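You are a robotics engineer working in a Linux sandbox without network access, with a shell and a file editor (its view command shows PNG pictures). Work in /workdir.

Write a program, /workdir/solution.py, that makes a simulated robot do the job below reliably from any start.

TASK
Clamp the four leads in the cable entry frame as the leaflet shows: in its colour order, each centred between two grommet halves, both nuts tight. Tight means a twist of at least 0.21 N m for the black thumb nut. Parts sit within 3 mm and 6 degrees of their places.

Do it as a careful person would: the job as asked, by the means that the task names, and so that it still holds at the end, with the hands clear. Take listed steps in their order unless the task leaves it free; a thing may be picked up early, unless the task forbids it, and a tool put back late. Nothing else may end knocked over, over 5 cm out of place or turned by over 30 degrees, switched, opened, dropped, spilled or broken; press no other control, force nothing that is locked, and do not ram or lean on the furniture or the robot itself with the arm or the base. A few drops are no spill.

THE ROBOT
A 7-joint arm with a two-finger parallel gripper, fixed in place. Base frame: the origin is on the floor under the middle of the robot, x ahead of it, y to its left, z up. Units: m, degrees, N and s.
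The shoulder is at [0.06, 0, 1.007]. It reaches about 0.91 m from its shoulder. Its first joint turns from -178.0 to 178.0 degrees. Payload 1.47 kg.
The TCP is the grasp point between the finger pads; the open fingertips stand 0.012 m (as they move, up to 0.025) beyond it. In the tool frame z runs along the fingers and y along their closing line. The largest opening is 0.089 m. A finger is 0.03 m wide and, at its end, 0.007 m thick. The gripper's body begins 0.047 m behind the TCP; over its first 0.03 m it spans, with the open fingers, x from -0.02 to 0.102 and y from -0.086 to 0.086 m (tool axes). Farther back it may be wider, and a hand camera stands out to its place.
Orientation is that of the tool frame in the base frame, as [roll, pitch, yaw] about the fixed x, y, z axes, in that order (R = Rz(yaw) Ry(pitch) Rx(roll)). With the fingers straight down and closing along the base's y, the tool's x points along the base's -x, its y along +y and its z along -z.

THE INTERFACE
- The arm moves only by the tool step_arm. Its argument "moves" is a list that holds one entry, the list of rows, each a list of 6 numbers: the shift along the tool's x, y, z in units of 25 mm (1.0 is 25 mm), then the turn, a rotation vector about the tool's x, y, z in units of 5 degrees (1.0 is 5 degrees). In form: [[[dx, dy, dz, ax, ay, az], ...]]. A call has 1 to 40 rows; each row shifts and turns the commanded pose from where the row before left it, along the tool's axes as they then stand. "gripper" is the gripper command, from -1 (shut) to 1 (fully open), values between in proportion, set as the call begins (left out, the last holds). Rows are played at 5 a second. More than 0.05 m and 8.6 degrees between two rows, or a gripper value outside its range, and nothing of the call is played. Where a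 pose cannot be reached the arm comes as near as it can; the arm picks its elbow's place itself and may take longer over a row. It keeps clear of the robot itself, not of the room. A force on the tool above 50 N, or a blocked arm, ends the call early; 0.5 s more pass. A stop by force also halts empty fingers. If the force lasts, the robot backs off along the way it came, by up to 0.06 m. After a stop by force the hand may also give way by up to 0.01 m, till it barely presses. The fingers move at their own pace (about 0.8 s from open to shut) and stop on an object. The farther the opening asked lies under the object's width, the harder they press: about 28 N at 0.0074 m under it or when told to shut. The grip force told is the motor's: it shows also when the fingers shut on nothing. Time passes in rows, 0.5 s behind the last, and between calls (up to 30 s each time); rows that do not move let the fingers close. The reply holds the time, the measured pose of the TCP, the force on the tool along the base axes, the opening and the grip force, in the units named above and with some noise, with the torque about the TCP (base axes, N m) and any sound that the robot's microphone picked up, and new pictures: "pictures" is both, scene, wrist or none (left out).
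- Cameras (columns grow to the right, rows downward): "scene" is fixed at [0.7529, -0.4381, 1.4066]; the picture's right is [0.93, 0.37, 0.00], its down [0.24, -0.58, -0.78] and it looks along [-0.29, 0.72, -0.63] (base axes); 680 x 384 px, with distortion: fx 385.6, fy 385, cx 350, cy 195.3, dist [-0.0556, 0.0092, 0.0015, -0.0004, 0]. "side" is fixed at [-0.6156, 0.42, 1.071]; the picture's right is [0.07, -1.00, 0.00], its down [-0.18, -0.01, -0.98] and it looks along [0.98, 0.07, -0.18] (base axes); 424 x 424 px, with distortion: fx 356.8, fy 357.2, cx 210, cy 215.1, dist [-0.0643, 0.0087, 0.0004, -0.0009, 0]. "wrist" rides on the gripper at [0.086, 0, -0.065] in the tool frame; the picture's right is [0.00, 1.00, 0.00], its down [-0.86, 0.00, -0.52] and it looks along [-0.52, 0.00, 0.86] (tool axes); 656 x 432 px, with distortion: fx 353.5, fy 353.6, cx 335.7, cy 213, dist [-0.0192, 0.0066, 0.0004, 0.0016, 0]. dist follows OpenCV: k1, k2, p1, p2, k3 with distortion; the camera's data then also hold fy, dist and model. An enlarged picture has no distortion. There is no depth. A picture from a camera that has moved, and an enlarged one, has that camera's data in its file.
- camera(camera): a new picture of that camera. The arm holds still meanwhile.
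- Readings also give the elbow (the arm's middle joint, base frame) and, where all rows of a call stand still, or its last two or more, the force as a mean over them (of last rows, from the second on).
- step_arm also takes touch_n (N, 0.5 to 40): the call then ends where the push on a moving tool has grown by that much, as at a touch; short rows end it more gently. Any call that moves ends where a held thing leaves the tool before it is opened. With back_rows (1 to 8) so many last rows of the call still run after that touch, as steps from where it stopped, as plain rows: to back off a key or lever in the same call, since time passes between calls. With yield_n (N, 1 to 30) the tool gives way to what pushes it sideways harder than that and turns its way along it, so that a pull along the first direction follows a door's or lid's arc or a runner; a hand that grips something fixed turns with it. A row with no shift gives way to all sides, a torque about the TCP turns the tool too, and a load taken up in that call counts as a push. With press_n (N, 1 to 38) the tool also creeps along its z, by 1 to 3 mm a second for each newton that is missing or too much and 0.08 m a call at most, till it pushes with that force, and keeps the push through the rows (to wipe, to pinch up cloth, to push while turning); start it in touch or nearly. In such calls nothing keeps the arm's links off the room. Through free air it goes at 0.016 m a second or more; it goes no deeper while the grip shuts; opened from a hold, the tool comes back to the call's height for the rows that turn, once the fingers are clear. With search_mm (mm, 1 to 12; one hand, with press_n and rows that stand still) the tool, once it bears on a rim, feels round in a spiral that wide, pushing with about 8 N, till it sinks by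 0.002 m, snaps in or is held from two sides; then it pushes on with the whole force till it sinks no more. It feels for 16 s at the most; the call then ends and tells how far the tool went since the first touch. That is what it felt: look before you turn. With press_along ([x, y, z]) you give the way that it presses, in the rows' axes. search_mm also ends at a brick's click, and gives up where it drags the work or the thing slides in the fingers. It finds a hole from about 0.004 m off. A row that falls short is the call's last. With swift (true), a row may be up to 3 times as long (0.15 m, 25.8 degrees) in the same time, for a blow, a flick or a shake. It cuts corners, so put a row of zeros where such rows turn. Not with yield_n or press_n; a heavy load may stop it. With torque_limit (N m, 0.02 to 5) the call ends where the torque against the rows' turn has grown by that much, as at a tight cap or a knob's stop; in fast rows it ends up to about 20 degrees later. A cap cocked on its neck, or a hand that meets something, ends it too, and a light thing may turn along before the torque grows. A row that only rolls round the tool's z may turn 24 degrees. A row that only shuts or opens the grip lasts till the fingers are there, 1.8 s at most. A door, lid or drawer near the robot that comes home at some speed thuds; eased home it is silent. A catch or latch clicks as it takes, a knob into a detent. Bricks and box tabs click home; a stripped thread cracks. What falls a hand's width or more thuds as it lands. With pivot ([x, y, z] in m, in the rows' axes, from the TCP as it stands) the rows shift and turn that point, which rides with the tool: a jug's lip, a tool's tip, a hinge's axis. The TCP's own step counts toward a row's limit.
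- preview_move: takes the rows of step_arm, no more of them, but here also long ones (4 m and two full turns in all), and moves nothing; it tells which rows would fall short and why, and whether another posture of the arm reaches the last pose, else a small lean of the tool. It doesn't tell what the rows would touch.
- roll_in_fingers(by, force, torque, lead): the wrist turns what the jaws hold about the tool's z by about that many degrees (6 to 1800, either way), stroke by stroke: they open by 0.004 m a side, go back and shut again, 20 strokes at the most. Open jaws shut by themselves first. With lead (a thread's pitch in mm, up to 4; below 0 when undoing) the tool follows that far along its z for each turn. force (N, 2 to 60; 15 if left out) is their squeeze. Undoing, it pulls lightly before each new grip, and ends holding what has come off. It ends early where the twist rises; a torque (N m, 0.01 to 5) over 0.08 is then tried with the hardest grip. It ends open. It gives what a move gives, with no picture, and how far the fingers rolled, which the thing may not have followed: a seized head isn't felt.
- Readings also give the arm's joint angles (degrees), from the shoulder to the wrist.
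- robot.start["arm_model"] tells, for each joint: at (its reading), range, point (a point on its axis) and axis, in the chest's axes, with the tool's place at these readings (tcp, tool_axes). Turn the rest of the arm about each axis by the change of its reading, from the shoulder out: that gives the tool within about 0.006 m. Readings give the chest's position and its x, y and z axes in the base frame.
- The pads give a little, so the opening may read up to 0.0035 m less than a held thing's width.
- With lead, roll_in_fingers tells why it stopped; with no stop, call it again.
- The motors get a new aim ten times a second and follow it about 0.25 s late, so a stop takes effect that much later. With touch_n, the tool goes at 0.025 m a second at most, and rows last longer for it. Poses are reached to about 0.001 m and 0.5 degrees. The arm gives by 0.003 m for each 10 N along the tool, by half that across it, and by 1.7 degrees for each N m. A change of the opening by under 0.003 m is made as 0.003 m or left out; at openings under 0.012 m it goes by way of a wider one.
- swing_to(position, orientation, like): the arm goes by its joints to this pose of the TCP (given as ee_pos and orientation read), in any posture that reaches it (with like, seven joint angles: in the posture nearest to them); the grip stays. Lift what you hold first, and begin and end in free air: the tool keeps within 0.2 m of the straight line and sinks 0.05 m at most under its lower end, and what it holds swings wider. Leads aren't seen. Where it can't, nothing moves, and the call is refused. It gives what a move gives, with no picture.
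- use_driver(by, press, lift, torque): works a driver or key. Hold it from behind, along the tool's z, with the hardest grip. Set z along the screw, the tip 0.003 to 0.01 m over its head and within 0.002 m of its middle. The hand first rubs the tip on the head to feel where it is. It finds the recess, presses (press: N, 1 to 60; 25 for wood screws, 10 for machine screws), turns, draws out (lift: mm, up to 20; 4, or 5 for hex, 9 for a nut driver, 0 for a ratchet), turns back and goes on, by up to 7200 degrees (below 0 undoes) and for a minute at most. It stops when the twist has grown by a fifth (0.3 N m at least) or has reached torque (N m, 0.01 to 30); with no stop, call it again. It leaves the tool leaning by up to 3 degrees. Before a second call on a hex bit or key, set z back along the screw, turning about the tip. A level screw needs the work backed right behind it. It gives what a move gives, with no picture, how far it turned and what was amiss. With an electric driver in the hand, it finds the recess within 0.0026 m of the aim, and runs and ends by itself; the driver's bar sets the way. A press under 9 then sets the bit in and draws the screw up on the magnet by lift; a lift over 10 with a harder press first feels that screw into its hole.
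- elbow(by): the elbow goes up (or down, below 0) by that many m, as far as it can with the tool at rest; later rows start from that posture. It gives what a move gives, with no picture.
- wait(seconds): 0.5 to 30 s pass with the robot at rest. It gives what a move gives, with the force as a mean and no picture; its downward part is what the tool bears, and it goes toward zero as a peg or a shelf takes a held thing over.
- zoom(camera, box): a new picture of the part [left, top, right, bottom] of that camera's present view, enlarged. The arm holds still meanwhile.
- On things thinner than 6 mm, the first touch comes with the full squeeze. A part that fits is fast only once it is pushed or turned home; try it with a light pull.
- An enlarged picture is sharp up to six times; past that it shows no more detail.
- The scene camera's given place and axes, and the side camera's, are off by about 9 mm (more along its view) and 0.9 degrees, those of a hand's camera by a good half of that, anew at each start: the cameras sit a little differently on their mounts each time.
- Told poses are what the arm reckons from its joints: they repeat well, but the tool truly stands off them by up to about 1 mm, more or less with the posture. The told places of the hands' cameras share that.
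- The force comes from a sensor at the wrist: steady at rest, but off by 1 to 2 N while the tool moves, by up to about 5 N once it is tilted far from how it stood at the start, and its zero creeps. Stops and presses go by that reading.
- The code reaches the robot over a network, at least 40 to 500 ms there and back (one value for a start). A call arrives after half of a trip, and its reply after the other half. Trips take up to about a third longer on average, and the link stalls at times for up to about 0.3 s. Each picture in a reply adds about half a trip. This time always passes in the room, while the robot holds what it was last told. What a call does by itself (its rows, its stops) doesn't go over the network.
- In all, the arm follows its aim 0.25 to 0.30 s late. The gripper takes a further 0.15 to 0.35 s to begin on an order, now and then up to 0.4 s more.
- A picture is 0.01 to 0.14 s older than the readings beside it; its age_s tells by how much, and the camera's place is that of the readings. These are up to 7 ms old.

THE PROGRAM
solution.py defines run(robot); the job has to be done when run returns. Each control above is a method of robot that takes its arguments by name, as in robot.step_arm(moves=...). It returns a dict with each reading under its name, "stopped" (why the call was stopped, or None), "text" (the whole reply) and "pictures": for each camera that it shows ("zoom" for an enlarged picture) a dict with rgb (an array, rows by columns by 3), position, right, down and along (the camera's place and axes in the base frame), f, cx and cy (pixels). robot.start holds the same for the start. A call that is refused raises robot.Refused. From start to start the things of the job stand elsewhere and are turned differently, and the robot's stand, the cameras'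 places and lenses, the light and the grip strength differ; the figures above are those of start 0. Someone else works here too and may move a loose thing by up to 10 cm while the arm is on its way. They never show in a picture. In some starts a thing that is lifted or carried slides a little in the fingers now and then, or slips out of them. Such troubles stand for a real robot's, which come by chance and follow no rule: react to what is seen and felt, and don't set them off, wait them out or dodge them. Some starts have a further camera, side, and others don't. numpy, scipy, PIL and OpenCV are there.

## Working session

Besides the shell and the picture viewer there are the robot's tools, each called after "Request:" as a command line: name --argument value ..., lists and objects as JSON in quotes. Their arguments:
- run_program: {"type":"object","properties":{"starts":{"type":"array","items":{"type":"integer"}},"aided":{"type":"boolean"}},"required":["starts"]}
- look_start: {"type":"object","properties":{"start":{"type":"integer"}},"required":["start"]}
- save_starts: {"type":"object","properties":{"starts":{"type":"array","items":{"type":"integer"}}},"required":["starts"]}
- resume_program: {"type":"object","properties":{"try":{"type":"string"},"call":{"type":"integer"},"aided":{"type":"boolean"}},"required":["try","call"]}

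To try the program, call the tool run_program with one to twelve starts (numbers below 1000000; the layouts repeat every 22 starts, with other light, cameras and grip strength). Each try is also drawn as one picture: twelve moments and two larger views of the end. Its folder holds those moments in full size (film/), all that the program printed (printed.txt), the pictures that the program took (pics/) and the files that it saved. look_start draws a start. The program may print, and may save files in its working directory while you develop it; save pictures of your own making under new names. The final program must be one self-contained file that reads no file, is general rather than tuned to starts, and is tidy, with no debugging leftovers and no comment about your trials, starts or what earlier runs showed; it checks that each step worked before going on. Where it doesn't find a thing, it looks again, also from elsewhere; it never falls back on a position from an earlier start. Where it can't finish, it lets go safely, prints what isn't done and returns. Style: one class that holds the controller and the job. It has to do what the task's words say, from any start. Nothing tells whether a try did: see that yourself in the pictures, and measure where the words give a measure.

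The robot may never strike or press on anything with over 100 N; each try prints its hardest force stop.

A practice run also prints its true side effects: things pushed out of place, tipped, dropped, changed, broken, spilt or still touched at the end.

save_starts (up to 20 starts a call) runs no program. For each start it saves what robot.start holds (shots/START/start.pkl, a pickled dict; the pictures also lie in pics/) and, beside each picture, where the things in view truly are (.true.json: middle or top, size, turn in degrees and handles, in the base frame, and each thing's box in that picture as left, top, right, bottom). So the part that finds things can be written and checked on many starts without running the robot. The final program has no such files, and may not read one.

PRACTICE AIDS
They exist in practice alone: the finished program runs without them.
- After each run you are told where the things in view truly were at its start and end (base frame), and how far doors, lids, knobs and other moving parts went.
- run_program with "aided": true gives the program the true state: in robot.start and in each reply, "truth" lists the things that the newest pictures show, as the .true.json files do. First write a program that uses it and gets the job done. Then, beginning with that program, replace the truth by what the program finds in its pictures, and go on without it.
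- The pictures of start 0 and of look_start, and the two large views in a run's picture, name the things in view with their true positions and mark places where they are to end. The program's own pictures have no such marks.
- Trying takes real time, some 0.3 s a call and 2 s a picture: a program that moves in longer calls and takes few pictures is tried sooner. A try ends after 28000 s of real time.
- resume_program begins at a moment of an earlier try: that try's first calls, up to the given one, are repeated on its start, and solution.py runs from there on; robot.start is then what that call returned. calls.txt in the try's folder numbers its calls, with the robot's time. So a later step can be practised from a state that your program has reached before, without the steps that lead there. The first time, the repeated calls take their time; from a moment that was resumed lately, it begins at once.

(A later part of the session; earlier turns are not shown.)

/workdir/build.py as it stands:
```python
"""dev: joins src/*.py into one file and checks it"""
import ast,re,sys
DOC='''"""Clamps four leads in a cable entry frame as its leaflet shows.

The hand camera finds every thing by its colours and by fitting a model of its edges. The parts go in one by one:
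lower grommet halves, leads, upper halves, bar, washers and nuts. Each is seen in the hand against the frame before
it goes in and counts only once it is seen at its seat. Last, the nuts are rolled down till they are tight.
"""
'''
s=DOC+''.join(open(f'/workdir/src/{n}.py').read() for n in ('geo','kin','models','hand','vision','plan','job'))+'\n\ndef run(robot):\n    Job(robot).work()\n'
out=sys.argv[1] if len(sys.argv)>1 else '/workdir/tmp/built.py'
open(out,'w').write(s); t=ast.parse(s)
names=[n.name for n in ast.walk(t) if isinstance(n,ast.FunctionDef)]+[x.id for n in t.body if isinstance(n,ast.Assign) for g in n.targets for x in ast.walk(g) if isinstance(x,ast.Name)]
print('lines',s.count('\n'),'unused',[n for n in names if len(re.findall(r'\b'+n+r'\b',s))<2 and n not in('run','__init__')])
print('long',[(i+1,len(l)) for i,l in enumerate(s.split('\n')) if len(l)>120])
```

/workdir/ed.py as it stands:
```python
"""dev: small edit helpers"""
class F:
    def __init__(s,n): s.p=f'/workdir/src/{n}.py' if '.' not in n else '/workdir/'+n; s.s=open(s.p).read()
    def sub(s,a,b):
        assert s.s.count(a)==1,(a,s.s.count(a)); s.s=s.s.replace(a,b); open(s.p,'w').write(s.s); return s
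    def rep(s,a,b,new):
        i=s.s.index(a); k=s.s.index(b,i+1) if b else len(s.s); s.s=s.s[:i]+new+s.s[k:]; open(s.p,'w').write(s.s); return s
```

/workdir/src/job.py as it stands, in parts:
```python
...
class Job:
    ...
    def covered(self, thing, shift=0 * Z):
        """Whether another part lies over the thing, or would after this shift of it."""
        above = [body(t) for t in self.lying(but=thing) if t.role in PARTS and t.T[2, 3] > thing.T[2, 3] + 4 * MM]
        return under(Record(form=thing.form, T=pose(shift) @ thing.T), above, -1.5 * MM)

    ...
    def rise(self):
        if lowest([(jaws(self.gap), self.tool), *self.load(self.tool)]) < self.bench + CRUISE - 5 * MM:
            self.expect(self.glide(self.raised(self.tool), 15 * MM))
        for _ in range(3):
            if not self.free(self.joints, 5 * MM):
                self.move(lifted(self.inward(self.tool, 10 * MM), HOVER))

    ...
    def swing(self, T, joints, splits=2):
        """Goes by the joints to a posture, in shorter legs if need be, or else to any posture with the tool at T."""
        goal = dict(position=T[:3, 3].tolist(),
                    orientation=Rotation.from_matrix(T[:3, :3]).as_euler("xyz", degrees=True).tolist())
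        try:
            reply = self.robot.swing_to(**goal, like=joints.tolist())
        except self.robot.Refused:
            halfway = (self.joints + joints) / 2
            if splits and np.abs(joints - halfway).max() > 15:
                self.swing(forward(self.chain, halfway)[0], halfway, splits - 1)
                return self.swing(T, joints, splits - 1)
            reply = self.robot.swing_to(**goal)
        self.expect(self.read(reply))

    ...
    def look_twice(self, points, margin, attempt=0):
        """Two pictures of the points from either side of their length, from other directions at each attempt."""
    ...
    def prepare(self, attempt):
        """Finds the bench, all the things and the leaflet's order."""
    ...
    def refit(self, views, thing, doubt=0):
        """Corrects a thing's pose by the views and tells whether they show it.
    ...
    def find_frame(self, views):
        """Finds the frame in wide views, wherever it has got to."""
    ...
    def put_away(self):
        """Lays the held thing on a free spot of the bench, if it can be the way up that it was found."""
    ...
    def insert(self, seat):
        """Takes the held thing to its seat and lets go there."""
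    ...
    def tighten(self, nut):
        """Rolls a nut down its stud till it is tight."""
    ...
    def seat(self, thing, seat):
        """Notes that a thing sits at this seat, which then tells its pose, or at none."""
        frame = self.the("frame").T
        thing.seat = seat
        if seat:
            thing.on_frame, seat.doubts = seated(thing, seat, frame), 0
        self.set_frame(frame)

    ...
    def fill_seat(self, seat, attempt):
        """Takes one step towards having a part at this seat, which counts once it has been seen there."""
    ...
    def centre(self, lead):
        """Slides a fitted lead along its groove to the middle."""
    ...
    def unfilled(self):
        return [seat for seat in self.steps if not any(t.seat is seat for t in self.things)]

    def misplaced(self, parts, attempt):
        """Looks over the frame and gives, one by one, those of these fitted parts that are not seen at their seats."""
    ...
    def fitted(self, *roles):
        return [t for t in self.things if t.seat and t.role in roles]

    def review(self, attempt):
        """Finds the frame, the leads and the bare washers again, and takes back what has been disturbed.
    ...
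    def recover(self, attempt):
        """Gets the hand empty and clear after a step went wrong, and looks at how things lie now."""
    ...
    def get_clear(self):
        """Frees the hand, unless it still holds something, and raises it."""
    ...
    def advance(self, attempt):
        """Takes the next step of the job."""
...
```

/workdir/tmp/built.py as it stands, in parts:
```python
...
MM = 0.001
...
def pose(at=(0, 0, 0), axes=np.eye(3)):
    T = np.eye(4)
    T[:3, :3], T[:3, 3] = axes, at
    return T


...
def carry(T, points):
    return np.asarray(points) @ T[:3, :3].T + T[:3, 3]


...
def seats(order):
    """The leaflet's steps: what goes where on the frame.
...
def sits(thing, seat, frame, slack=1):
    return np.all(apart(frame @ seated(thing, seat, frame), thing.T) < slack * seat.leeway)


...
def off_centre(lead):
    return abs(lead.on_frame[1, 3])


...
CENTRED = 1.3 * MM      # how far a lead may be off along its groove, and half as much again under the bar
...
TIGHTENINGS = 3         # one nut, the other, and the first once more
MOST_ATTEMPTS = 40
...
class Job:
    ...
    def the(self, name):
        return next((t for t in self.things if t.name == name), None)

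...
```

```bash
cd /workdir && cat > tmp/e6.py <<'EOF'
import sys; sys.path.insert(0,'/workdir')
from ed import F
j=F('job')
j.sub('''        self.reviewed, self.tightened, self.tried = None, 0, []
''','''        self.reviewed, self.doubted, self.tried, self.tightened, self.done = None, [], [], 0, False
''')
j.sub('''        if seat.doubts < 3:
''','''        if seat.doubts < 3 or self.tightened:
''')
j.rep('''    def misplaced(''','''    def fitted(''','''    def misplaced(self, parts, attempt):
        """Looks over the frame and gives, one by one, those of these fitted parts that are not seen at their seats."""
        frame = self.the("frame")
        views = self.look_twice(carry(frame.T, frame.form.corners), 70 * MM, attempt)
        self.find_frame(views)
        for thing in parts:
            if self.refit(views, thing) and sits(thing, thing.seat, frame.T, 1.2):
                self.seat(thing, thing.seat)
            else:
                yield thing

''')
j.rep('''        After several attempts the halves''','''    def recover(''','''        After several attempts the halves are looked at too. What lies under the bar is left there."""
        bare = [t for t in self.fitted("washer", "half") if not self.covered(t) and (t.role == "washer" or attempt > 2)]
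        self.doubted = list(self.misplaced(self.fitted("lead") + bare, attempt))
        if self.doubted:
            self.doubted = list(self.misplaced(self.doubted, attempt + 1))
        for thing in self.doubted:
            self.seat(thing, thing.seat if self.fitted("bar") and thing.role != "washer" else None)
        self.reviewed = self.progress()

''')
j.rep('''    def advance(self''',None,'''    def advance(self, attempt):
        """Takes the next step of the job."""
        seats_left = self.unfilled()
        review_due = seats_left[0].name in ("bar", "nut") if seats_left else self.tightened in (0, TIGHTENINGS)
        limit = CENTRED * (1 + len(self.fitted("bar")) / 2 + max(0, attempt - 3) / 10)
        crept = [t for t in self.fitted("lead") if off_centre(t) > limit]
        if not self.steps:
            self.prepare(attempt)
        elif crept:
            self.centre(crept[0])
        elif review_due and self.reviewed != self.progress():
            self.review(attempt)
        elif seats_left:
            self.fill_seat(seats_left[0], attempt)
        elif self.tightened < TIGHTENINGS:
            self.tighten(self.fitted("nut")[self.tightened % 2])
            self.tightened += 1
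        else:
            self.done = True

    def progress(self):
        return bool(self.steps) + len(self.steps) - len(self.unfilled()) + self.tightened

    def work(self):
        """Goes through the steps till the job is done or a step has failed too often."""
        best, attempt, trouble = 0, 0, None
        while not self.done and attempt < MOST_ATTEMPTS:
            try:
                if self.steps and (trouble or attempt % 5 == 4):
                    self.recover(attempt)
                trouble = None
                self.advance(attempt)
            except self.faults as error:
                trouble = error
            attempt += 1
            if self.progress() > best:
                best, attempt, self.tried = self.progress(), 0, []
        self.finish(trouble)

    def finish(self, trouble):
        """Leaves the hand empty and clear, and prints what is not done."""
        for _ in range(6):
            with contextlib.suppress(*self.faults):
                self.get_clear()
                if self.held:
                    self.put_away()
                    self.rise()
                break
        undone = [f"the {seat.name} at {seat.pose[0, 3] / MM:.0f} mm is not fitted" for seat in self.unfilled()]
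        undone += [f"the {t.name} is not seen in its place" for t in self.doubted if t.seat and t.role == "lead"]
        undone += [f"the {t.name} is off centre" for t in self.fitted("lead") if off_centre(t) > 3 * MM]
        undone += ["the nuts are not tight"] * (self.tightened < TIGHTENINGS)
        undone += [f"gave up: {trouble or 'too many tries'}"] * (not self.done)
        print("Not done: " + "; ".join(undone) if undone else "Done.")
''')
EOF
python3 tmp/e6.py; python3 build.py; sed -n '712,724p' runs/047_start164/calls.txt; cat > solution.py <<'EOF'
import numpy as np
def show(tag,o):
    print(tag,o['time_s'],o['ee_pos'],o['contact_force'],o['stopped'],[l for l in o['text'].split('\n') if 'heard' in l])
    tr=o.get('truth') or []
    print('  ',[(t['name'].replace(' grommet','').replace(' sample',''),t.get('middle')) for t in tr if (t.get('middle') or [0,0,0])[2]>0.775 and 'frame' not in t['name']])
def run(robot):
    o=robot.step_arm(moves=[[[0.0]*6]],pictures='both'); print(o['truth'][:2]); show('start',o)
    for i in range(5):
        o=robot.step_arm(moves=[[[0,0,0.08,0,0,0]]],touch_n=5,pictures='both'); show(i,o)
        if o['stopped']: break
EOF
```

```text
lines 2090 unused []
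long []
712 1126.2 s zoom
713 1128.7 s step_arm
714 1129.6 s step_arm
715 1129.8 s zoom
716 1132.1 s step_arm
717 1133.6 s step_arm
718 1135.1 s step_arm
719 1136.6 s step_arm
720 1138.7 s step_arm
721 1140.6 s step_arm
722 1142.4 s step_arm
723 1143.3 s step_arm
724 1143.5 s zoom
```

Request:
resume_program --try "047_start164" --call 719 --aided true

```text
start 164: the program ran to its end; ended at 1142 s after 5 calls; force stops 0; side effects: ef nut0 is still touched; picture: runs/049_start164/film.png
truly, at the start (base frame, m): 
truly, at the end (base frame, m): cable entry frame middle [0.348, 0.4, 0.782], turned -129.0 degrees; orange sample lead middle [0.394, 0.456, 0.777], turned 51.0 degrees; blue grommet half middle [0.394, 0.456, 0.769], turned -129.0 degrees; blue grommet half middle [0.334, 0.382, 0.787], turned 51.0 degrees; yellow sample lead middle [0.363, 0.419, 0.777], turned -129.0 degrees; black grommet half middle [0.363, 0.419, 0.769], turned 51.0 degrees; black grommet half middle [0.303, 0.344, 0.787], turned 51.0 degrees; green sample lead middle [0.334, 0.381, 0.777], turned -129.0 degrees; blue grommet half middle [0.333, 0.382, 0.769], turned -129.0 degrees; blue grommet half middle [0.394, 0.456, 0.787], turned 51.0 degrees; white sample lead middle [0.303, 0.344, 0.777], turned 52.0 degrees; black grommet half middle [0.303, 0.344, 0.769], turned -128.0 degrees; black grommet half middle [0.363, 0.419, 0.787], turned 51.0 degrees; clamp bar middle [0.349, 0.4, 0.802], turned 51.0 degrees; brass washer middle [0.412, 0.479, 0.81], turned 14.0 degrees; brass washer middle [0.285, 0.322, 0.81], turned 118.0 degrees
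[{'name': 'cable entry frame', 'centre': [0.348, 0.4, 0.782], 'size': [0.25, 0.076, 0.084], 'yaw': -129.0, 'tilt': 0, 'foot_top_z': [0.74, 0.824]}, {'name': 'orange sample lead', 'centre': [0.394, 0.456, 0.777], 'size': [0.021, 0.172, 0.021], 'yaw': 51.0, 'tilt': 4, 'foot_top_z': [0.766, 0.788]}]
start 1137.5 [0.4121, 0.4792, 0.8527] [0.5, 0.5, -1.0] None []
   []
0 1138.5 [0.412, 0.4792, 0.8515] [0.6, 0.6, -1.1] None []
   []
1 1139.6 [0.412, 0.4792, 0.8492] [0.8, 0.6, -0.9] None []
   []
2 1140.6 [0.4121, 0.4792, 0.8469] [0.1, 0.3, -1.1] None []
   []
3 1142.2 [0.4119, 0.479, 0.8449] [-0.1, -0.5, -1.0] stopped in row 1: the force on the tool changed by as much as was asked; the commanded pose now lies on the row's line, as far along as the tool got []
   []
```

```bash
cd /workdir && python3 build.py solution.py && python3 -c "import solution" && cp -r src tmp/src_v7 && cp solution.py tmp/sol_050.py
```

```text
lines 2090 unused []
long []
```

Request:
run_program --starts '[176,177,179,181,183,185,186,187,190,193,195,196]'

```text
start 176: the program ran to its end; ended at 1779 s after 1013 calls; force stops 0; side effects: none; picture: runs/050_start176/film.png
truly, at the start (base frame, m): 
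truly, at the end (base frame, m): cable entry frame middle [0.485, 0.47, 0.782], turned 77.0 degrees; orange sample lead middle [0.468, 0.401, 0.777], turned -103.0 degrees; blue grommet half middle [0.491, 0.494, 0.769], turned -103.0 degrees; blue grommet half middle [0.491, 0.494, 0.787], turned 77.0 degrees; yellow sample lead middle [0.479, 0.447, 0.777], turned -103.0 degrees; black grommet half middle [0.479, 0.447, 0.769], turned -103.0 degrees; black grommet half middle [0.502, 0.541, 0.787], turned 77.0 degrees; green sample lead middle [0.491, 0.494, 0.777], turned -103.0 degrees; blue grommet half middle [0.469, 0.401, 0.769], turned -103.0 degrees; blue grommet half middle [0.469, 0.401, 0.787], turned 76.0 degrees; white sample lead middle [0.501, 0.541, 0.777], turned -104.0 degrees; black grommet half middle [0.502, 0.54, 0.769], turned -104.0 degrees; black grommet half middle [0.479, 0.447, 0.787], turned 76.0 degrees; clamp bar middle [0.486, 0.47, 0.802], turned 77.0 degrees; black thumb nut middle [0.462, 0.372, 0.818], turned -64.0 degrees; black thumb nut middle [0.509, 0.569, 0.818], turned 54.0 degrees
Done.

start 177: the program ran to its end; ended at 1479 s after 815 calls; force stops 0; side effects: none; picture: runs/050_start177/film.png
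truly, at the start (base frame, m): 
truly, at the end (base frame, m): cable entry frame middle [0.486, 0.329, 0.782], turned -94.0 degrees; orange sample lead middle [0.49, 0.402, 0.777], turned -93.0 degrees; blue grommet half middle [0.491, 0.401, 0.769], turned 87.0 degrees; blue grommet half middle [0.485, 0.305, 0.787], turned 86.0 degrees; yellow sample lead middle [0.487, 0.354, 0.777], turned -93.0 degrees; black grommet half middle [0.488, 0.354, 0.769], turned 87.0 degrees; black grommet half middle [0.482, 0.258, 0.787], turned 87.0 degrees; green sample lead middle [0.485, 0.305, 0.777], turned -94.0 degrees; blue grommet half middle [0.484, 0.305, 0.769], turned -94.0 degrees; blue grommet half middle [0.491, 0.401, 0.787], turned 87.0 degrees; white sample lead middle [0.482, 0.258, 0.777], turned -93.0 degrees; black grommet half middle [0.482, 0.258, 0.769], turned -93.0 degrees; black grommet half middle [0.488, 0.353, 0.787], turned 86.0 degrees; clamp bar middle [0.486, 0.329, 0.802], turned 87.0 degrees; brass washer middle [0.492, 0.43, 0.81], turned 27.0 degrees; black thumb nut middle [0.492, 0.43, 0.818], turned 75.0 degrees
Done.

start 179: the program ran to its end; ended at 4938 s after 2376 calls; force stops 0; side effects: none; picture: runs/050_start179/film.png
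truly, at the start (base frame, m): 
truly, at the end (base frame, m): cable entry frame middle [0.477, -0.067, 0.782], turned 86.0 degrees; orange sample lead middle [0.471, -0.139, 0.777], turned 87.0 degrees; blue grommet half middle [0.472, -0.139, 0.769], turned -93.0 degrees; blue grommet half middle [0.479, -0.043, 0.787], turned -95.0 degrees; yellow sample lead middle [0.474, -0.091, 0.777], turned 83.0 degrees; black grommet half middle [0.476, -0.091, 0.769], turned -96.0 degrees; black grommet half middle [0.482, 0.005, 0.787], turned 86.0 degrees; green sample lead middle [0.482, -0.044, 0.777], turned -96.0 degrees; blue grommet half middle [0.479, -0.043, 0.769], turned 84.0 degrees; blue grommet half middle [0.472, -0.139, 0.787], turned -94.0 degrees; white sample lead middle [0.483, 0.004, 0.777], turned -93.0 degrees; black grommet half middle [0.483, 0.005, 0.769], turned 87.0 degrees; black grommet half middle [0.476, -0.091, 0.787], turned -96.0 degrees; clamp bar middle [0.477, -0.068, 0.802], turned -94.0 degrees; brass washer middle [0.47, -0.168, 0.81], turned 98.0 degrees; brass washer middle [0.484, 0.033, 0.81], turned 10.0 degrees
Not done: the nut at 101 mm is not fitted; the nuts are not tight; gave up: too many tries

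start 181: the program ran to its end; ended at 1426 s after 760 calls; force stops 0; side effects: none; picture: runs/050_start181/film.png
truly, at the start (base frame, m): 
truly, at the end (base frame, m): cable entry frame middle [0.372, 0.445, 0.782], turned -52.0 degrees; orange sample lead middle [0.326, 0.501, 0.777], turned -52.0 degrees; blue grommet half middle [0.327, 0.502, 0.769], turned -52.0 degrees; blue grommet half middle [0.386, 0.426, 0.787], turned 128.0 degrees; yellow sample lead middle [0.356, 0.463, 0.777], turned -52.0 degrees; black grommet half middle [0.356, 0.464, 0.769], turned 128.0 degrees; black grommet half middle [0.416, 0.389, 0.787], turned 128.0 degrees; green sample lead middle [0.387, 0.426, 0.777], turned -52.0 degrees; blue grommet half middle [0.386, 0.426, 0.769], turned 128.0 degrees; blue grommet half middle [0.327, 0.501, 0.787], turned 129.0 degrees; white sample lead middle [0.415, 0.388, 0.777], turned -52.0 degrees; black grommet half middle [0.416, 0.389, 0.769], turned 128.0 degrees; black grommet half middle [0.357, 0.464, 0.787], turned 128.0 degrees; clamp bar middle [0.371, 0.445, 0.802], turned 128.0 degrees; brass washer middle [0.309, 0.525, 0.81], turned 113.0 degrees; black thumb nut middle [0.309, 0.524, 0.818], turned 87.0 degrees
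Done.

start 183: the program ran to its end; ended at 1752 s after 894 calls; force stops 0; side effects: none; picture: runs/050_start183/film.png
truly, at the start (base frame, m): 
truly, at the end (base frame, m): cable entry frame middle [0.467, 0.047, 0.782], turned 20.0 degrees; orange sample lead middle [0.399, 0.024, 0.777], turned -160.0 degrees; blue grommet half middle [0.399, 0.023, 0.769], turned 20.0 degrees; blue grommet half middle [0.49, 0.055, 0.787], turned 20.0 degrees; yellow sample lead middle [0.445, 0.039, 0.777], turned -160.0 degrees; black grommet half middle [0.445, 0.039, 0.769], turned 20.0 degrees; black grommet half middle [0.535, 0.072, 0.787], turned 20.0 degrees; green sample lead middle [0.489, 0.057, 0.777], turned -160.0 degrees; blue grommet half middle [0.49, 0.056, 0.769], turned -160.0 degrees; blue grommet half middle [0.399, 0.023, 0.787], turned 20.0 degrees; white sample lead middle [0.535, 0.072, 0.777], turned -160.0 degrees; black grommet half middle [0.535, 0.072, 0.769], turned -160.0 degrees; black grommet half middle [0.444, 0.039, 0.787], turned 19.0 degrees; clamp bar middle [0.468, 0.047, 0.802], turned 20.0 degrees; brass washer middle [0.372, 0.013, 0.81], turned 6.0 degrees; brass washer middle [0.562, 0.082, 0.81], turned 173.0 degrees
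Done.

start 185: the program ran to its end; ended at 1609 s after 804 calls; force stops 0; side effects: none; picture: runs/050_start185/film.png
truly, at the start (base frame, m): 
truly, at the end (base frame, m): cable entry frame middle [0.402, 0.369, 0.782], turned -139.0 degrees; orange sample lead middle [0.457, 0.416, 0.777], turned 41.0 degrees; blue grommet half middle [0.457, 0.416, 0.769], turned -139.0 degrees; blue grommet half middle [0.384, 0.353, 0.787], turned 41.0 degrees; yellow sample lead middle [0.42, 0.384, 0.777], turned -139.0 degrees; black grommet half middle [0.42, 0.385, 0.769], turned 41.0 degrees; black grommet half middle [0.348, 0.322, 0.787], turned 41.0 degrees; green sample lead middle [0.384, 0.353, 0.777], turned 41.0 degrees; blue grommet half middle [0.384, 0.354, 0.769], turned -139.0 degrees; blue grommet half middle [0.456, 0.416, 0.787], turned 41.0 degrees; white sample lead middle [0.348, 0.322, 0.777], turned 40.0 degrees; black grommet half middle [0.347, 0.322, 0.769], turned 40.0 degrees; black grommet half middle [0.42, 0.385, 0.787], turned 41.0 degrees; clamp bar middle [0.401, 0.369, 0.802], turned 41.0 degrees; black thumb nut middle [0.478, 0.435, 0.818], turned 115.0 degrees; black thumb nut middle [0.325, 0.303, 0.818], turned 164.0 degrees
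Done.

start 186: the program ran to its end; ended at 1516 s after 820 calls; force stops 0; side effects: none; picture: runs/050_start186/film.png
truly, at the start (base frame, m): 
truly, at the end (base frame, m): cable entry frame middle [0.346, 0.401, 0.782], turned -128.0 degrees; orange sample lead middle [0.391, 0.457, 0.777], turned 52.0 degrees; blue grommet half middle [0.39, 0.458, 0.769], turned -128.0 degrees; blue grommet half middle [0.331, 0.382, 0.787], turned 52.0 degrees; yellow sample lead middle [0.361, 0.42, 0.777], turned -128.0 degrees; black grommet half middle [0.361, 0.42, 0.769], turned 52.0 degrees; black grommet half middle [0.302, 0.344, 0.787], turned 52.0 degrees; green sample lead middle [0.331, 0.382, 0.777], turned -128.0 degrees; blue grommet half middle [0.331, 0.382, 0.769], turned -128.0 degrees; blue grommet half middle [0.39, 0.458, 0.787], turned 52.0 degrees; white sample lead middle [0.303, 0.343, 0.777], turned 52.0 degrees; black grommet half middle [0.302, 0.344, 0.769], turned -128.0 degrees; black grommet half middle [0.361, 0.42, 0.787], turned 53.0 degrees; clamp bar middle [0.346, 0.401, 0.802], turned 52.0 degrees; black thumb nut middle [0.407, 0.481, 0.818], turned 71.0 degrees; black thumb nut middle [0.284, 0.321, 0.818], turned 25.0 degrees
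Done.

start 187: the program ran to its end; ended at 1610 s after 843 calls; force stops 0; side effects: none; picture: runs/050_start187/film.png
truly, at the start (base frame, m): cable entry frame middle [0.5, 0.084, 0.782], turned -40.0 degrees; orange sample lead middle [0.47, 0.285, 0.765], turned -90.0 degrees; blue grommet half middle [0.744, -0.289, 0.749], turned 72.0 degrees; blue grommet half middle [0.343, -0.368, 0.749], turned -80.0 degrees; yellow sample lead middle [0.47, 0.235, 0.763], turned -90.0 degrees; black grommet half middle [0.471, -0.078, 0.749], turned -163.0 degrees; black grommet half middle [0.457, -0.452, 0.749], turned -128.0 degrees; green sample lead middle [0.47, 0.385, 0.765], turned -90.0 degrees; blue grommet half middle [0.385, -0.187, 0.749], turned 65.0 degrees; blue grommet half middle [0.319, -0.262, 0.749], turned -70.0 degrees; white sample lead middle [0.47, 0.335, 0.763], turned -90.0 degrees; black grommet half middle [0.339, -0.081, 0.749], turned -38.0 degrees; black grommet half middle [0.298, -0.171, 0.749], turned -114.0 degrees; clamp bar middle [0.59, -0.22, 0.759], turned -111.0 degrees; brass washer middle [0.504, -0.223, 0.752], turned 174.0 degrees; brass washer middle [0.506, -0.265, 0.756], turned 174.0 degrees
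truly, at the end (base frame, m): cable entry frame middle [0.499, 0.084, 0.782], turned -40.0 degrees; orange sample lead middle [0.444, 0.129, 0.777], turned -40.0 degrees; blue grommet half middle [0.518, 0.069, 0.769], turned -40.0 degrees; blue grommet half middle [0.518, 0.069, 0.787], turned -40.0 degrees; yellow sample lead middle [0.481, 0.099, 0.777], turned -40.0 degrees; black grommet half middle [0.482, 0.099, 0.769], turned 141.0 degrees; black grommet half middle [0.555, 0.038, 0.787], turned -40.0 degrees; green sample lead middle [0.518, 0.068, 0.777], turned -40.0 degrees; blue grommet half middle [0.444, 0.129, 0.769], turned -40.0 degrees; blue grommet half middle [0.444, 0.13, 0.787], turned -40.0 degrees; white sample lead middle [0.555, 0.037, 0.777], turned -40.0 degrees; black grommet half middle [0.555, 0.038, 0.769], turned 140.0 degrees; black grommet half middle [0.481, 0.099, 0.787], turned -40.0 degrees; clamp bar middle [0.499, 0.084, 0.802], turned 141.0 degrees; brass washer middle [0.422, 0.148, 0.81], turned -17.0 degrees; brass washer middle [0.578, 0.019, 0.81], turned -7.0 degrees
Done.

start 190: the program ran to its end; ended at 1524 s after 796 calls; force stops 0; side effects: none; picture: runs/050_start190/film.png
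truly, at the start (base frame, m): 
truly, at the end (base frame, m): cable entry frame middle [0.493, -0.037, 0.782], turned -102.0 degrees; orange sample lead middle [0.507, 0.033, 0.777], turned -102.0 degrees; blue grommet half middle [0.509, 0.033, 0.769], turned 78.0 degrees; blue grommet half middle [0.488, -0.06, 0.787], turned 78.0 degrees; yellow sample lead middle [0.497, -0.014, 0.777], turned -102.0 degrees; black grommet half middle [0.498, -0.014, 0.769], turned 78.0 degrees; black grommet half middle [0.477, -0.108, 0.787], turned -103.0 degrees; green sample lead middle [0.488, -0.061, 0.777], turned 78.0 degrees; blue grommet half middle [0.488, -0.061, 0.769], turned 78.0 degrees; blue grommet half middle [0.508, 0.033, 0.787], turned 78.0 degrees; white sample lead middle [0.476, -0.108, 0.777], turned -102.0 degrees; black grommet half middle [0.478, -0.108, 0.769], turned -102.0 degrees; black grommet half middle [0.498, -0.014, 0.787], turned 78.0 degrees; clamp bar middle [0.494, -0.038, 0.802], turned -102.0 degrees; brass washer middle [0.515, 0.061, 0.81], turned 3.0 degrees; brass washer middle [0.472, -0.136, 0.81], turned 110.0 degrees
Done.

start 193: the program ran to its end; ended at 1646 s after 888 calls; force stops 0; side effects: none; picture: runs/050_start193/film.png
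truly, at the start (base frame, m): 
truly, at the end (base frame, m): cable entry frame middle [0.501, -0.111, 0.782], turned -100.0 degrees; orange sample lead middle [0.512, -0.04, 0.777], turned -99.0 degrees; blue grommet half middle [0.513, -0.04, 0.769], turned -99.0 degrees; blue grommet half middle [0.497, -0.135, 0.787], turned -100.0 degrees; yellow sample lead middle [0.504, -0.088, 0.777], turned -100.0 degrees; black grommet half middle [0.504, -0.088, 0.769], turned -100.0 degrees; black grommet half middle [0.489, -0.182, 0.787], turned -100.0 degrees; green sample lead middle [0.496, -0.134, 0.777], turned 80.0 degrees; blue grommet half middle [0.497, -0.134, 0.769], turned -100.0 degrees; blue grommet half middle [0.513, -0.04, 0.787], turned 81.0 degrees; white sample lead middle [0.489, -0.182, 0.777], turned -100.0 degrees; black grommet half middle [0.489, -0.182, 0.769], turned 80.0 degrees; black grommet half middle [0.505, -0.088, 0.787], turned -100.0 degrees; clamp bar middle [0.5, -0.111, 0.802], turned 80.0 degrees; black thumb nut middle [0.518, -0.011, 0.818], turned -18.0 degrees; black thumb nut middle [0.484, -0.211, 0.818], turned -83.0 degrees
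Done.

start 195: the program ran to its end; ended at 1985 s after 1103 calls; force stops 0; side effects: none; picture: runs/050_start195/film.png
truly, at the start (base frame, m): 
truly, at the end (base frame, m): cable entry frame middle [0.49, 0.09, 0.782], turned 2.0 degrees; orange sample lead middle [0.418, 0.086, 0.777], turned 2.0 degrees; blue grommet half middle [0.418, 0.087, 0.769], turned 2.0 degrees; blue grommet half middle [0.513, 0.09, 0.787], turned 2.0 degrees; yellow sample lead middle [0.466, 0.089, 0.777], turned 2.0 degrees; black grommet half middle [0.466, 0.088, 0.769], turned -178.0 degrees; black grommet half middle [0.562, 0.093, 0.787], turned 2.0 degrees; green sample lead middle [0.514, 0.092, 0.777], turned -178.0 degrees; blue grommet half middle [0.514, 0.091, 0.769], turned 2.0 degrees; blue grommet half middle [0.418, 0.086, 0.787], turned 2.0 degrees; white sample lead middle [0.561, 0.092, 0.777], turned 2.0 degrees; black grommet half middle [0.561, 0.093, 0.769], turned -178.0 degrees; black grommet half middle [0.466, 0.088, 0.787], turned 2.0 degrees; clamp bar middle [0.49, 0.089, 0.802], turned -178.0 degrees; brass washer middle [0.59, 0.094, 0.81], turned 17.0 degrees; black thumb nut middle [0.389, 0.085, 0.818], turned 45.0 degrees
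Done.

start 196: the program ran to its end; ended at 1624 s after 779 calls; force stops 0; side effects: none; picture: runs/050_start196/film.png
truly, at the start (base frame, m): 
truly, at the end (base frame, m): cable entry frame middle [0.375, 0.415, 0.782], turned -43.0 degrees; orange sample lead middle [0.322, 0.463, 0.777], turned -43.0 degrees; blue grommet half middle [0.393, 0.398, 0.769], turned -43.0 degrees; blue grommet half middle [0.393, 0.398, 0.787], turned 137.0 degrees; yellow sample lead middle [0.357, 0.43, 0.777], turned -43.0 degrees; black grommet half middle [0.357, 0.431, 0.769], turned 137.0 degrees; black grommet half middle [0.428, 0.366, 0.787], turned -43.0 degrees; green sample lead middle [0.392, 0.397, 0.777], turned -43.0 degrees; blue grommet half middle [0.322, 0.463, 0.769], turned 137.0 degrees; blue grommet half middle [0.322, 0.464, 0.787], turned 137.0 degrees; white sample lead middle [0.427, 0.365, 0.777], turned -43.0 degrees; black grommet half middle [0.428, 0.365, 0.769], turned -43.0 degrees; black grommet half middle [0.358, 0.431, 0.787], turned 137.0 degrees; clamp bar middle [0.376, 0.414, 0.802], turned -43.0 degrees; brass washer middle [0.301, 0.483, 0.81], turned 115.0 degrees; brass washer middle [0.449, 0.346, 0.81], turned 124.0 degrees
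Done.
```

```bash
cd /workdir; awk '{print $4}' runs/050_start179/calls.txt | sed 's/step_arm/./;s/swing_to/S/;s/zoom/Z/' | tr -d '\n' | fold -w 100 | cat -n
```

```text
     1	.S.Z.Z.ZS.Z.Z.ZS.Z.Z.ZS.ZS.ZS.ZS.ZS.ZS.ZS.ZS.ZS.ZS.ZS.ZS.ZS.ZS.ZS.Z.S..Z.....S.Z..Z.............Z...
     2	.......Z.S.ZS.Z.S..Z.....S.Z..Z.............Z.....................Z.............Z.S.ZS.Z.S..Z.....S.
     3	ZS.ZS.ZS.ZS.ZS.Z...S.ZS.ZS.ZS.Z.S..Z.....S.Z..Z.............Z.....Z.S.ZS.Z.S..Z.....S.Z..Z..........
     4	.Z........Z.S.ZS.Z.S..Z.....S.Z..Z........Z.S.ZS.Z.S..Z.....S.Z..Z........Z.S.ZS.Z.S..Z.....S.Z..Z..
     5	......Z.S.ZS.ZS.ZS.Z.S..Z.....S.Z..Z........Z.S.ZS.Z.S..Z.....S.Z..Z......Z.S.ZS.Z.S..Z.....S.Z..Z..
     6	......Z.S.ZS.Z.S..Z.....S.Z..Z........Z.S.ZS.Z.S..Z.....S.Z..Z........Z.S.ZS.ZS.ZS.Z.S.........S.ZS.
     7	Z.S..Z.....S.Z..Z.........Z.S.ZS.Z.S..Z....................................................S.ZS.Z.S.
     8	.Z.....S.Z..Z........Z.S.ZS.Z.S..Z.....S.Z..Z..........Z.......................Z........Z.S.ZS.ZS.ZS
     9	.Z.S..Z.....S...S.ZS.ZS.ZS.ZS.ZS.Z...S.ZS.ZS.ZS.ZS.ZS.ZS.ZS.ZS.ZS.ZS.ZS.ZS.ZS.ZS.ZS.ZS.ZS.ZS.Z...S.Z
    10	S.ZS.ZS.ZS.ZS.Z...S.ZS.ZS.ZS.Z.S.........S.ZS.ZS.ZS.Z...S.ZS.ZS.ZS.ZS.ZS.ZS.ZS.ZS.ZS.ZS.ZS.ZS.ZS.ZS.
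    11	Z.S......S.ZS.ZS.ZS.Z...S.ZS.ZS.ZS.Z.S.........S.ZS.Z.S..Z.....S...S.ZS.ZS.ZS.ZS.ZS.ZS.ZS.ZS.ZS.ZS.Z
    12	S.ZS.ZS.ZS.ZS.ZS.Z.S.........S.ZS.ZS.ZS.Z...S.ZS.ZS.ZS.Z.S.............S.ZS.ZS.ZS.ZS.ZS.Z...S.ZS.ZS.
    13	ZS.ZS.ZS..ZS.ZS.ZS.ZS.ZS.ZS.ZS.ZS.ZS.ZS.ZS.Z.S..Z........S.ZS.ZS.ZS.Z.S.........S.ZS.Z.S..Z.....S.Z.
    14	.Z..........Z....................Z.............ZS.ZS.ZS.ZS.ZS.ZS.ZS.ZS.Z...S.ZS.ZS.ZS.Z.S.........S.
    15	ZS.ZS.ZS.Z...S.ZS.ZS.ZS.Z.S..Z........S.ZS.ZS.ZS.Z.S.........S.ZS.ZS.ZS.ZS.ZS.ZS.ZS.ZS.ZS.Z...S.ZS.Z
    16	S.ZS.ZS.ZS.ZS.ZS.ZS.ZS.ZS.ZS.ZS.ZS.ZS.Z.S.........S.ZS.ZS.ZS.Z...S.ZS.ZS.ZS.Z.S.........S.ZS.ZS.ZS.Z
    17	...S.ZS.ZS.ZS.ZS.ZS.ZS.ZS.ZS.ZS.ZS.ZS.ZS.ZS.ZS.Z.S.........S.ZS.ZS.ZS.ZS.ZS.ZS.ZS.Z...S.ZS.ZS.ZS.Z..
    18	.S.ZS.ZS.ZS.Z...S.ZS.ZS.ZS.ZS.ZS.ZS.ZS.ZS.ZS.ZS.ZS.ZS.ZS.ZS.Z.S..Z........S.ZS.ZS.ZS.Z...S.ZS.ZS.ZS.
    19	Z.S.............S.ZS.ZS.ZS.ZS.ZS.Z...S.ZS.ZS.ZS.ZS.ZS.ZS.ZS.ZS.ZS.ZS.ZS.ZS.ZS.ZS.ZS.ZS.Z.S.......S.Z
    20	S.ZS.ZS.Z...S.ZS.ZS.ZS.ZS.ZS.ZS.ZS.ZS.ZS.Z.S..Z........S.ZS.ZS.ZS.ZS.ZS.Z.S.........S.ZS.ZS.ZS.Z...S
    21	.ZS.ZS.ZS.Z.S.........S.ZS.ZS.ZS.Z...S.ZS.ZS.ZS.Z.S.............S.ZS.ZS.ZS.ZS.ZS.Z...S.ZS.ZS.ZS.Z.S.
    22	........S.ZS.ZS.ZS.Z...S.ZS.ZS.ZS.Z.S.........S.ZS.ZS.ZS.Z...S.ZS.ZS.ZS.Z.S..Z........S.ZS.ZS.ZS.ZS.
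    23	ZS.ZS.ZS.ZS.ZS.ZS.ZS.ZS.ZS.ZS.Z.S......S.ZS.ZS.ZS.ZS.ZS.ZS.ZS.Z...S.ZS.ZS.ZS.Z.S........S.ZS.ZS.ZS.Z
    24	S.ZS.ZS.ZS.Z...S.ZS.ZS.ZS.ZS.ZS.ZS..ZS.ZS.ZS.ZS..ZS.ZS.ZS.ZS.Z.S............
```

View /workdir/runs/050_start179/film.png

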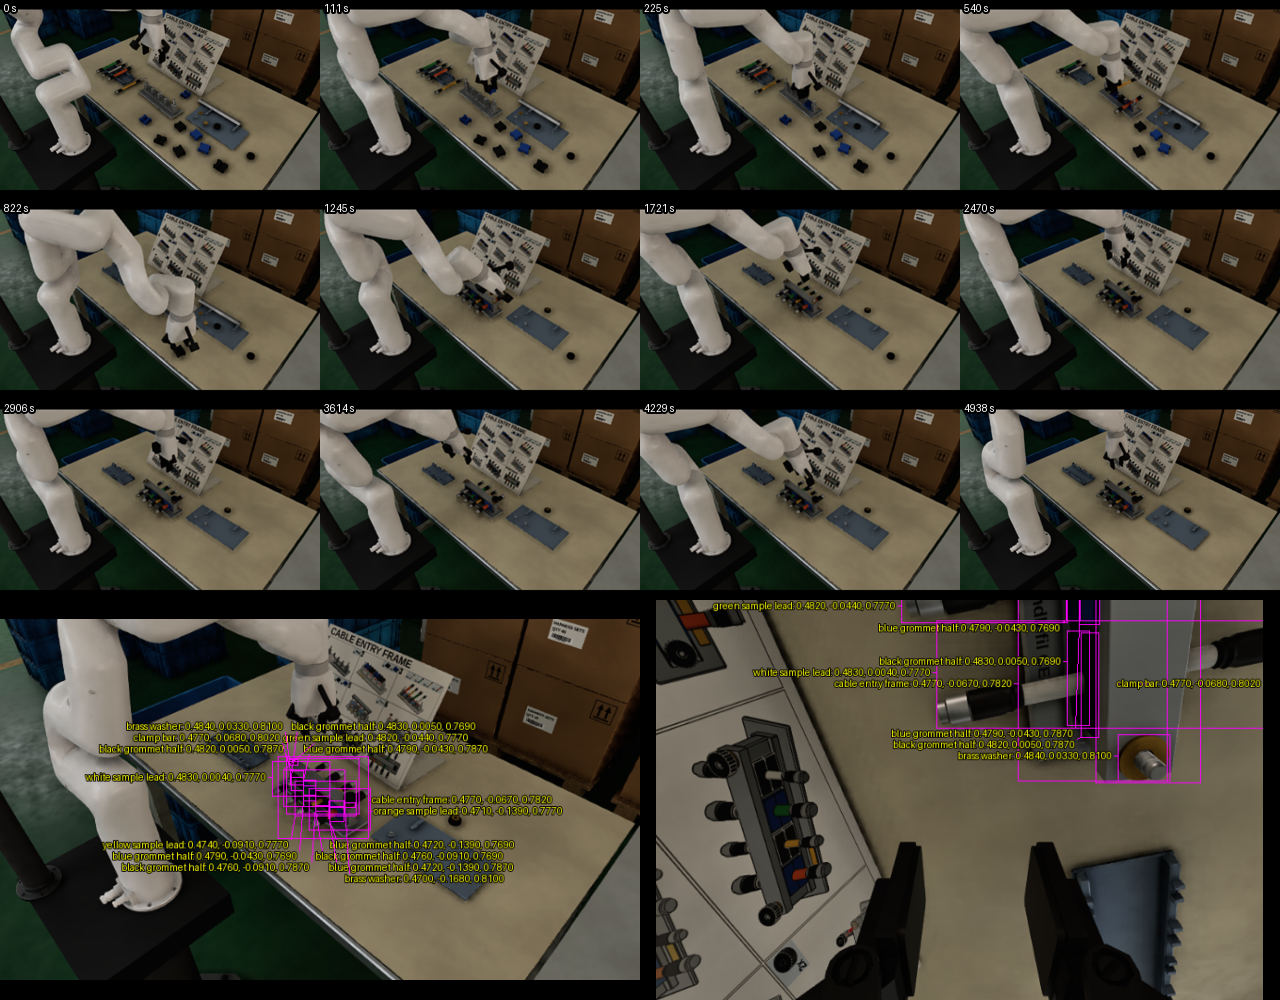

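```bash
cd /workdir && ls && wc -l src/*.py
```

```text
__pycache__
build.py
dev.py
dv.py
dw.py
ed.py
exp.py
geo_old.py
hooks.py
lg
mont.py
pics
py
runs
shots
sol_dev.py
sol_trace.py
solution.py
src
start0
t_a.py
t_cal.py
t_cal2.py
t_cal3.py
t_cal4.py
t_drop.py
t_edge.py
t_find.py
t_frame.py
t_frame2.py
t_g.py
t_h.py
t_l.py
t_lane.py
t_lane2.py
t_leaf.py
t_lv.py
t_ly.py
t_mc.py
t_mc2.py
t_mc3.py
t_mc4.py
t_parts.py
t_parts2.py
t_plan.py
t_rs.py
t_sf.py
t_st.py
t_top.py
t_up.py
tmp
tracer.py
   297 src/geo.py
    44 src/hand.py
   952 src/job.py
    57 src/kin.py
    97 src/models.py
   165 src/plan.py
   468 src/vision.py
  2080 total
```

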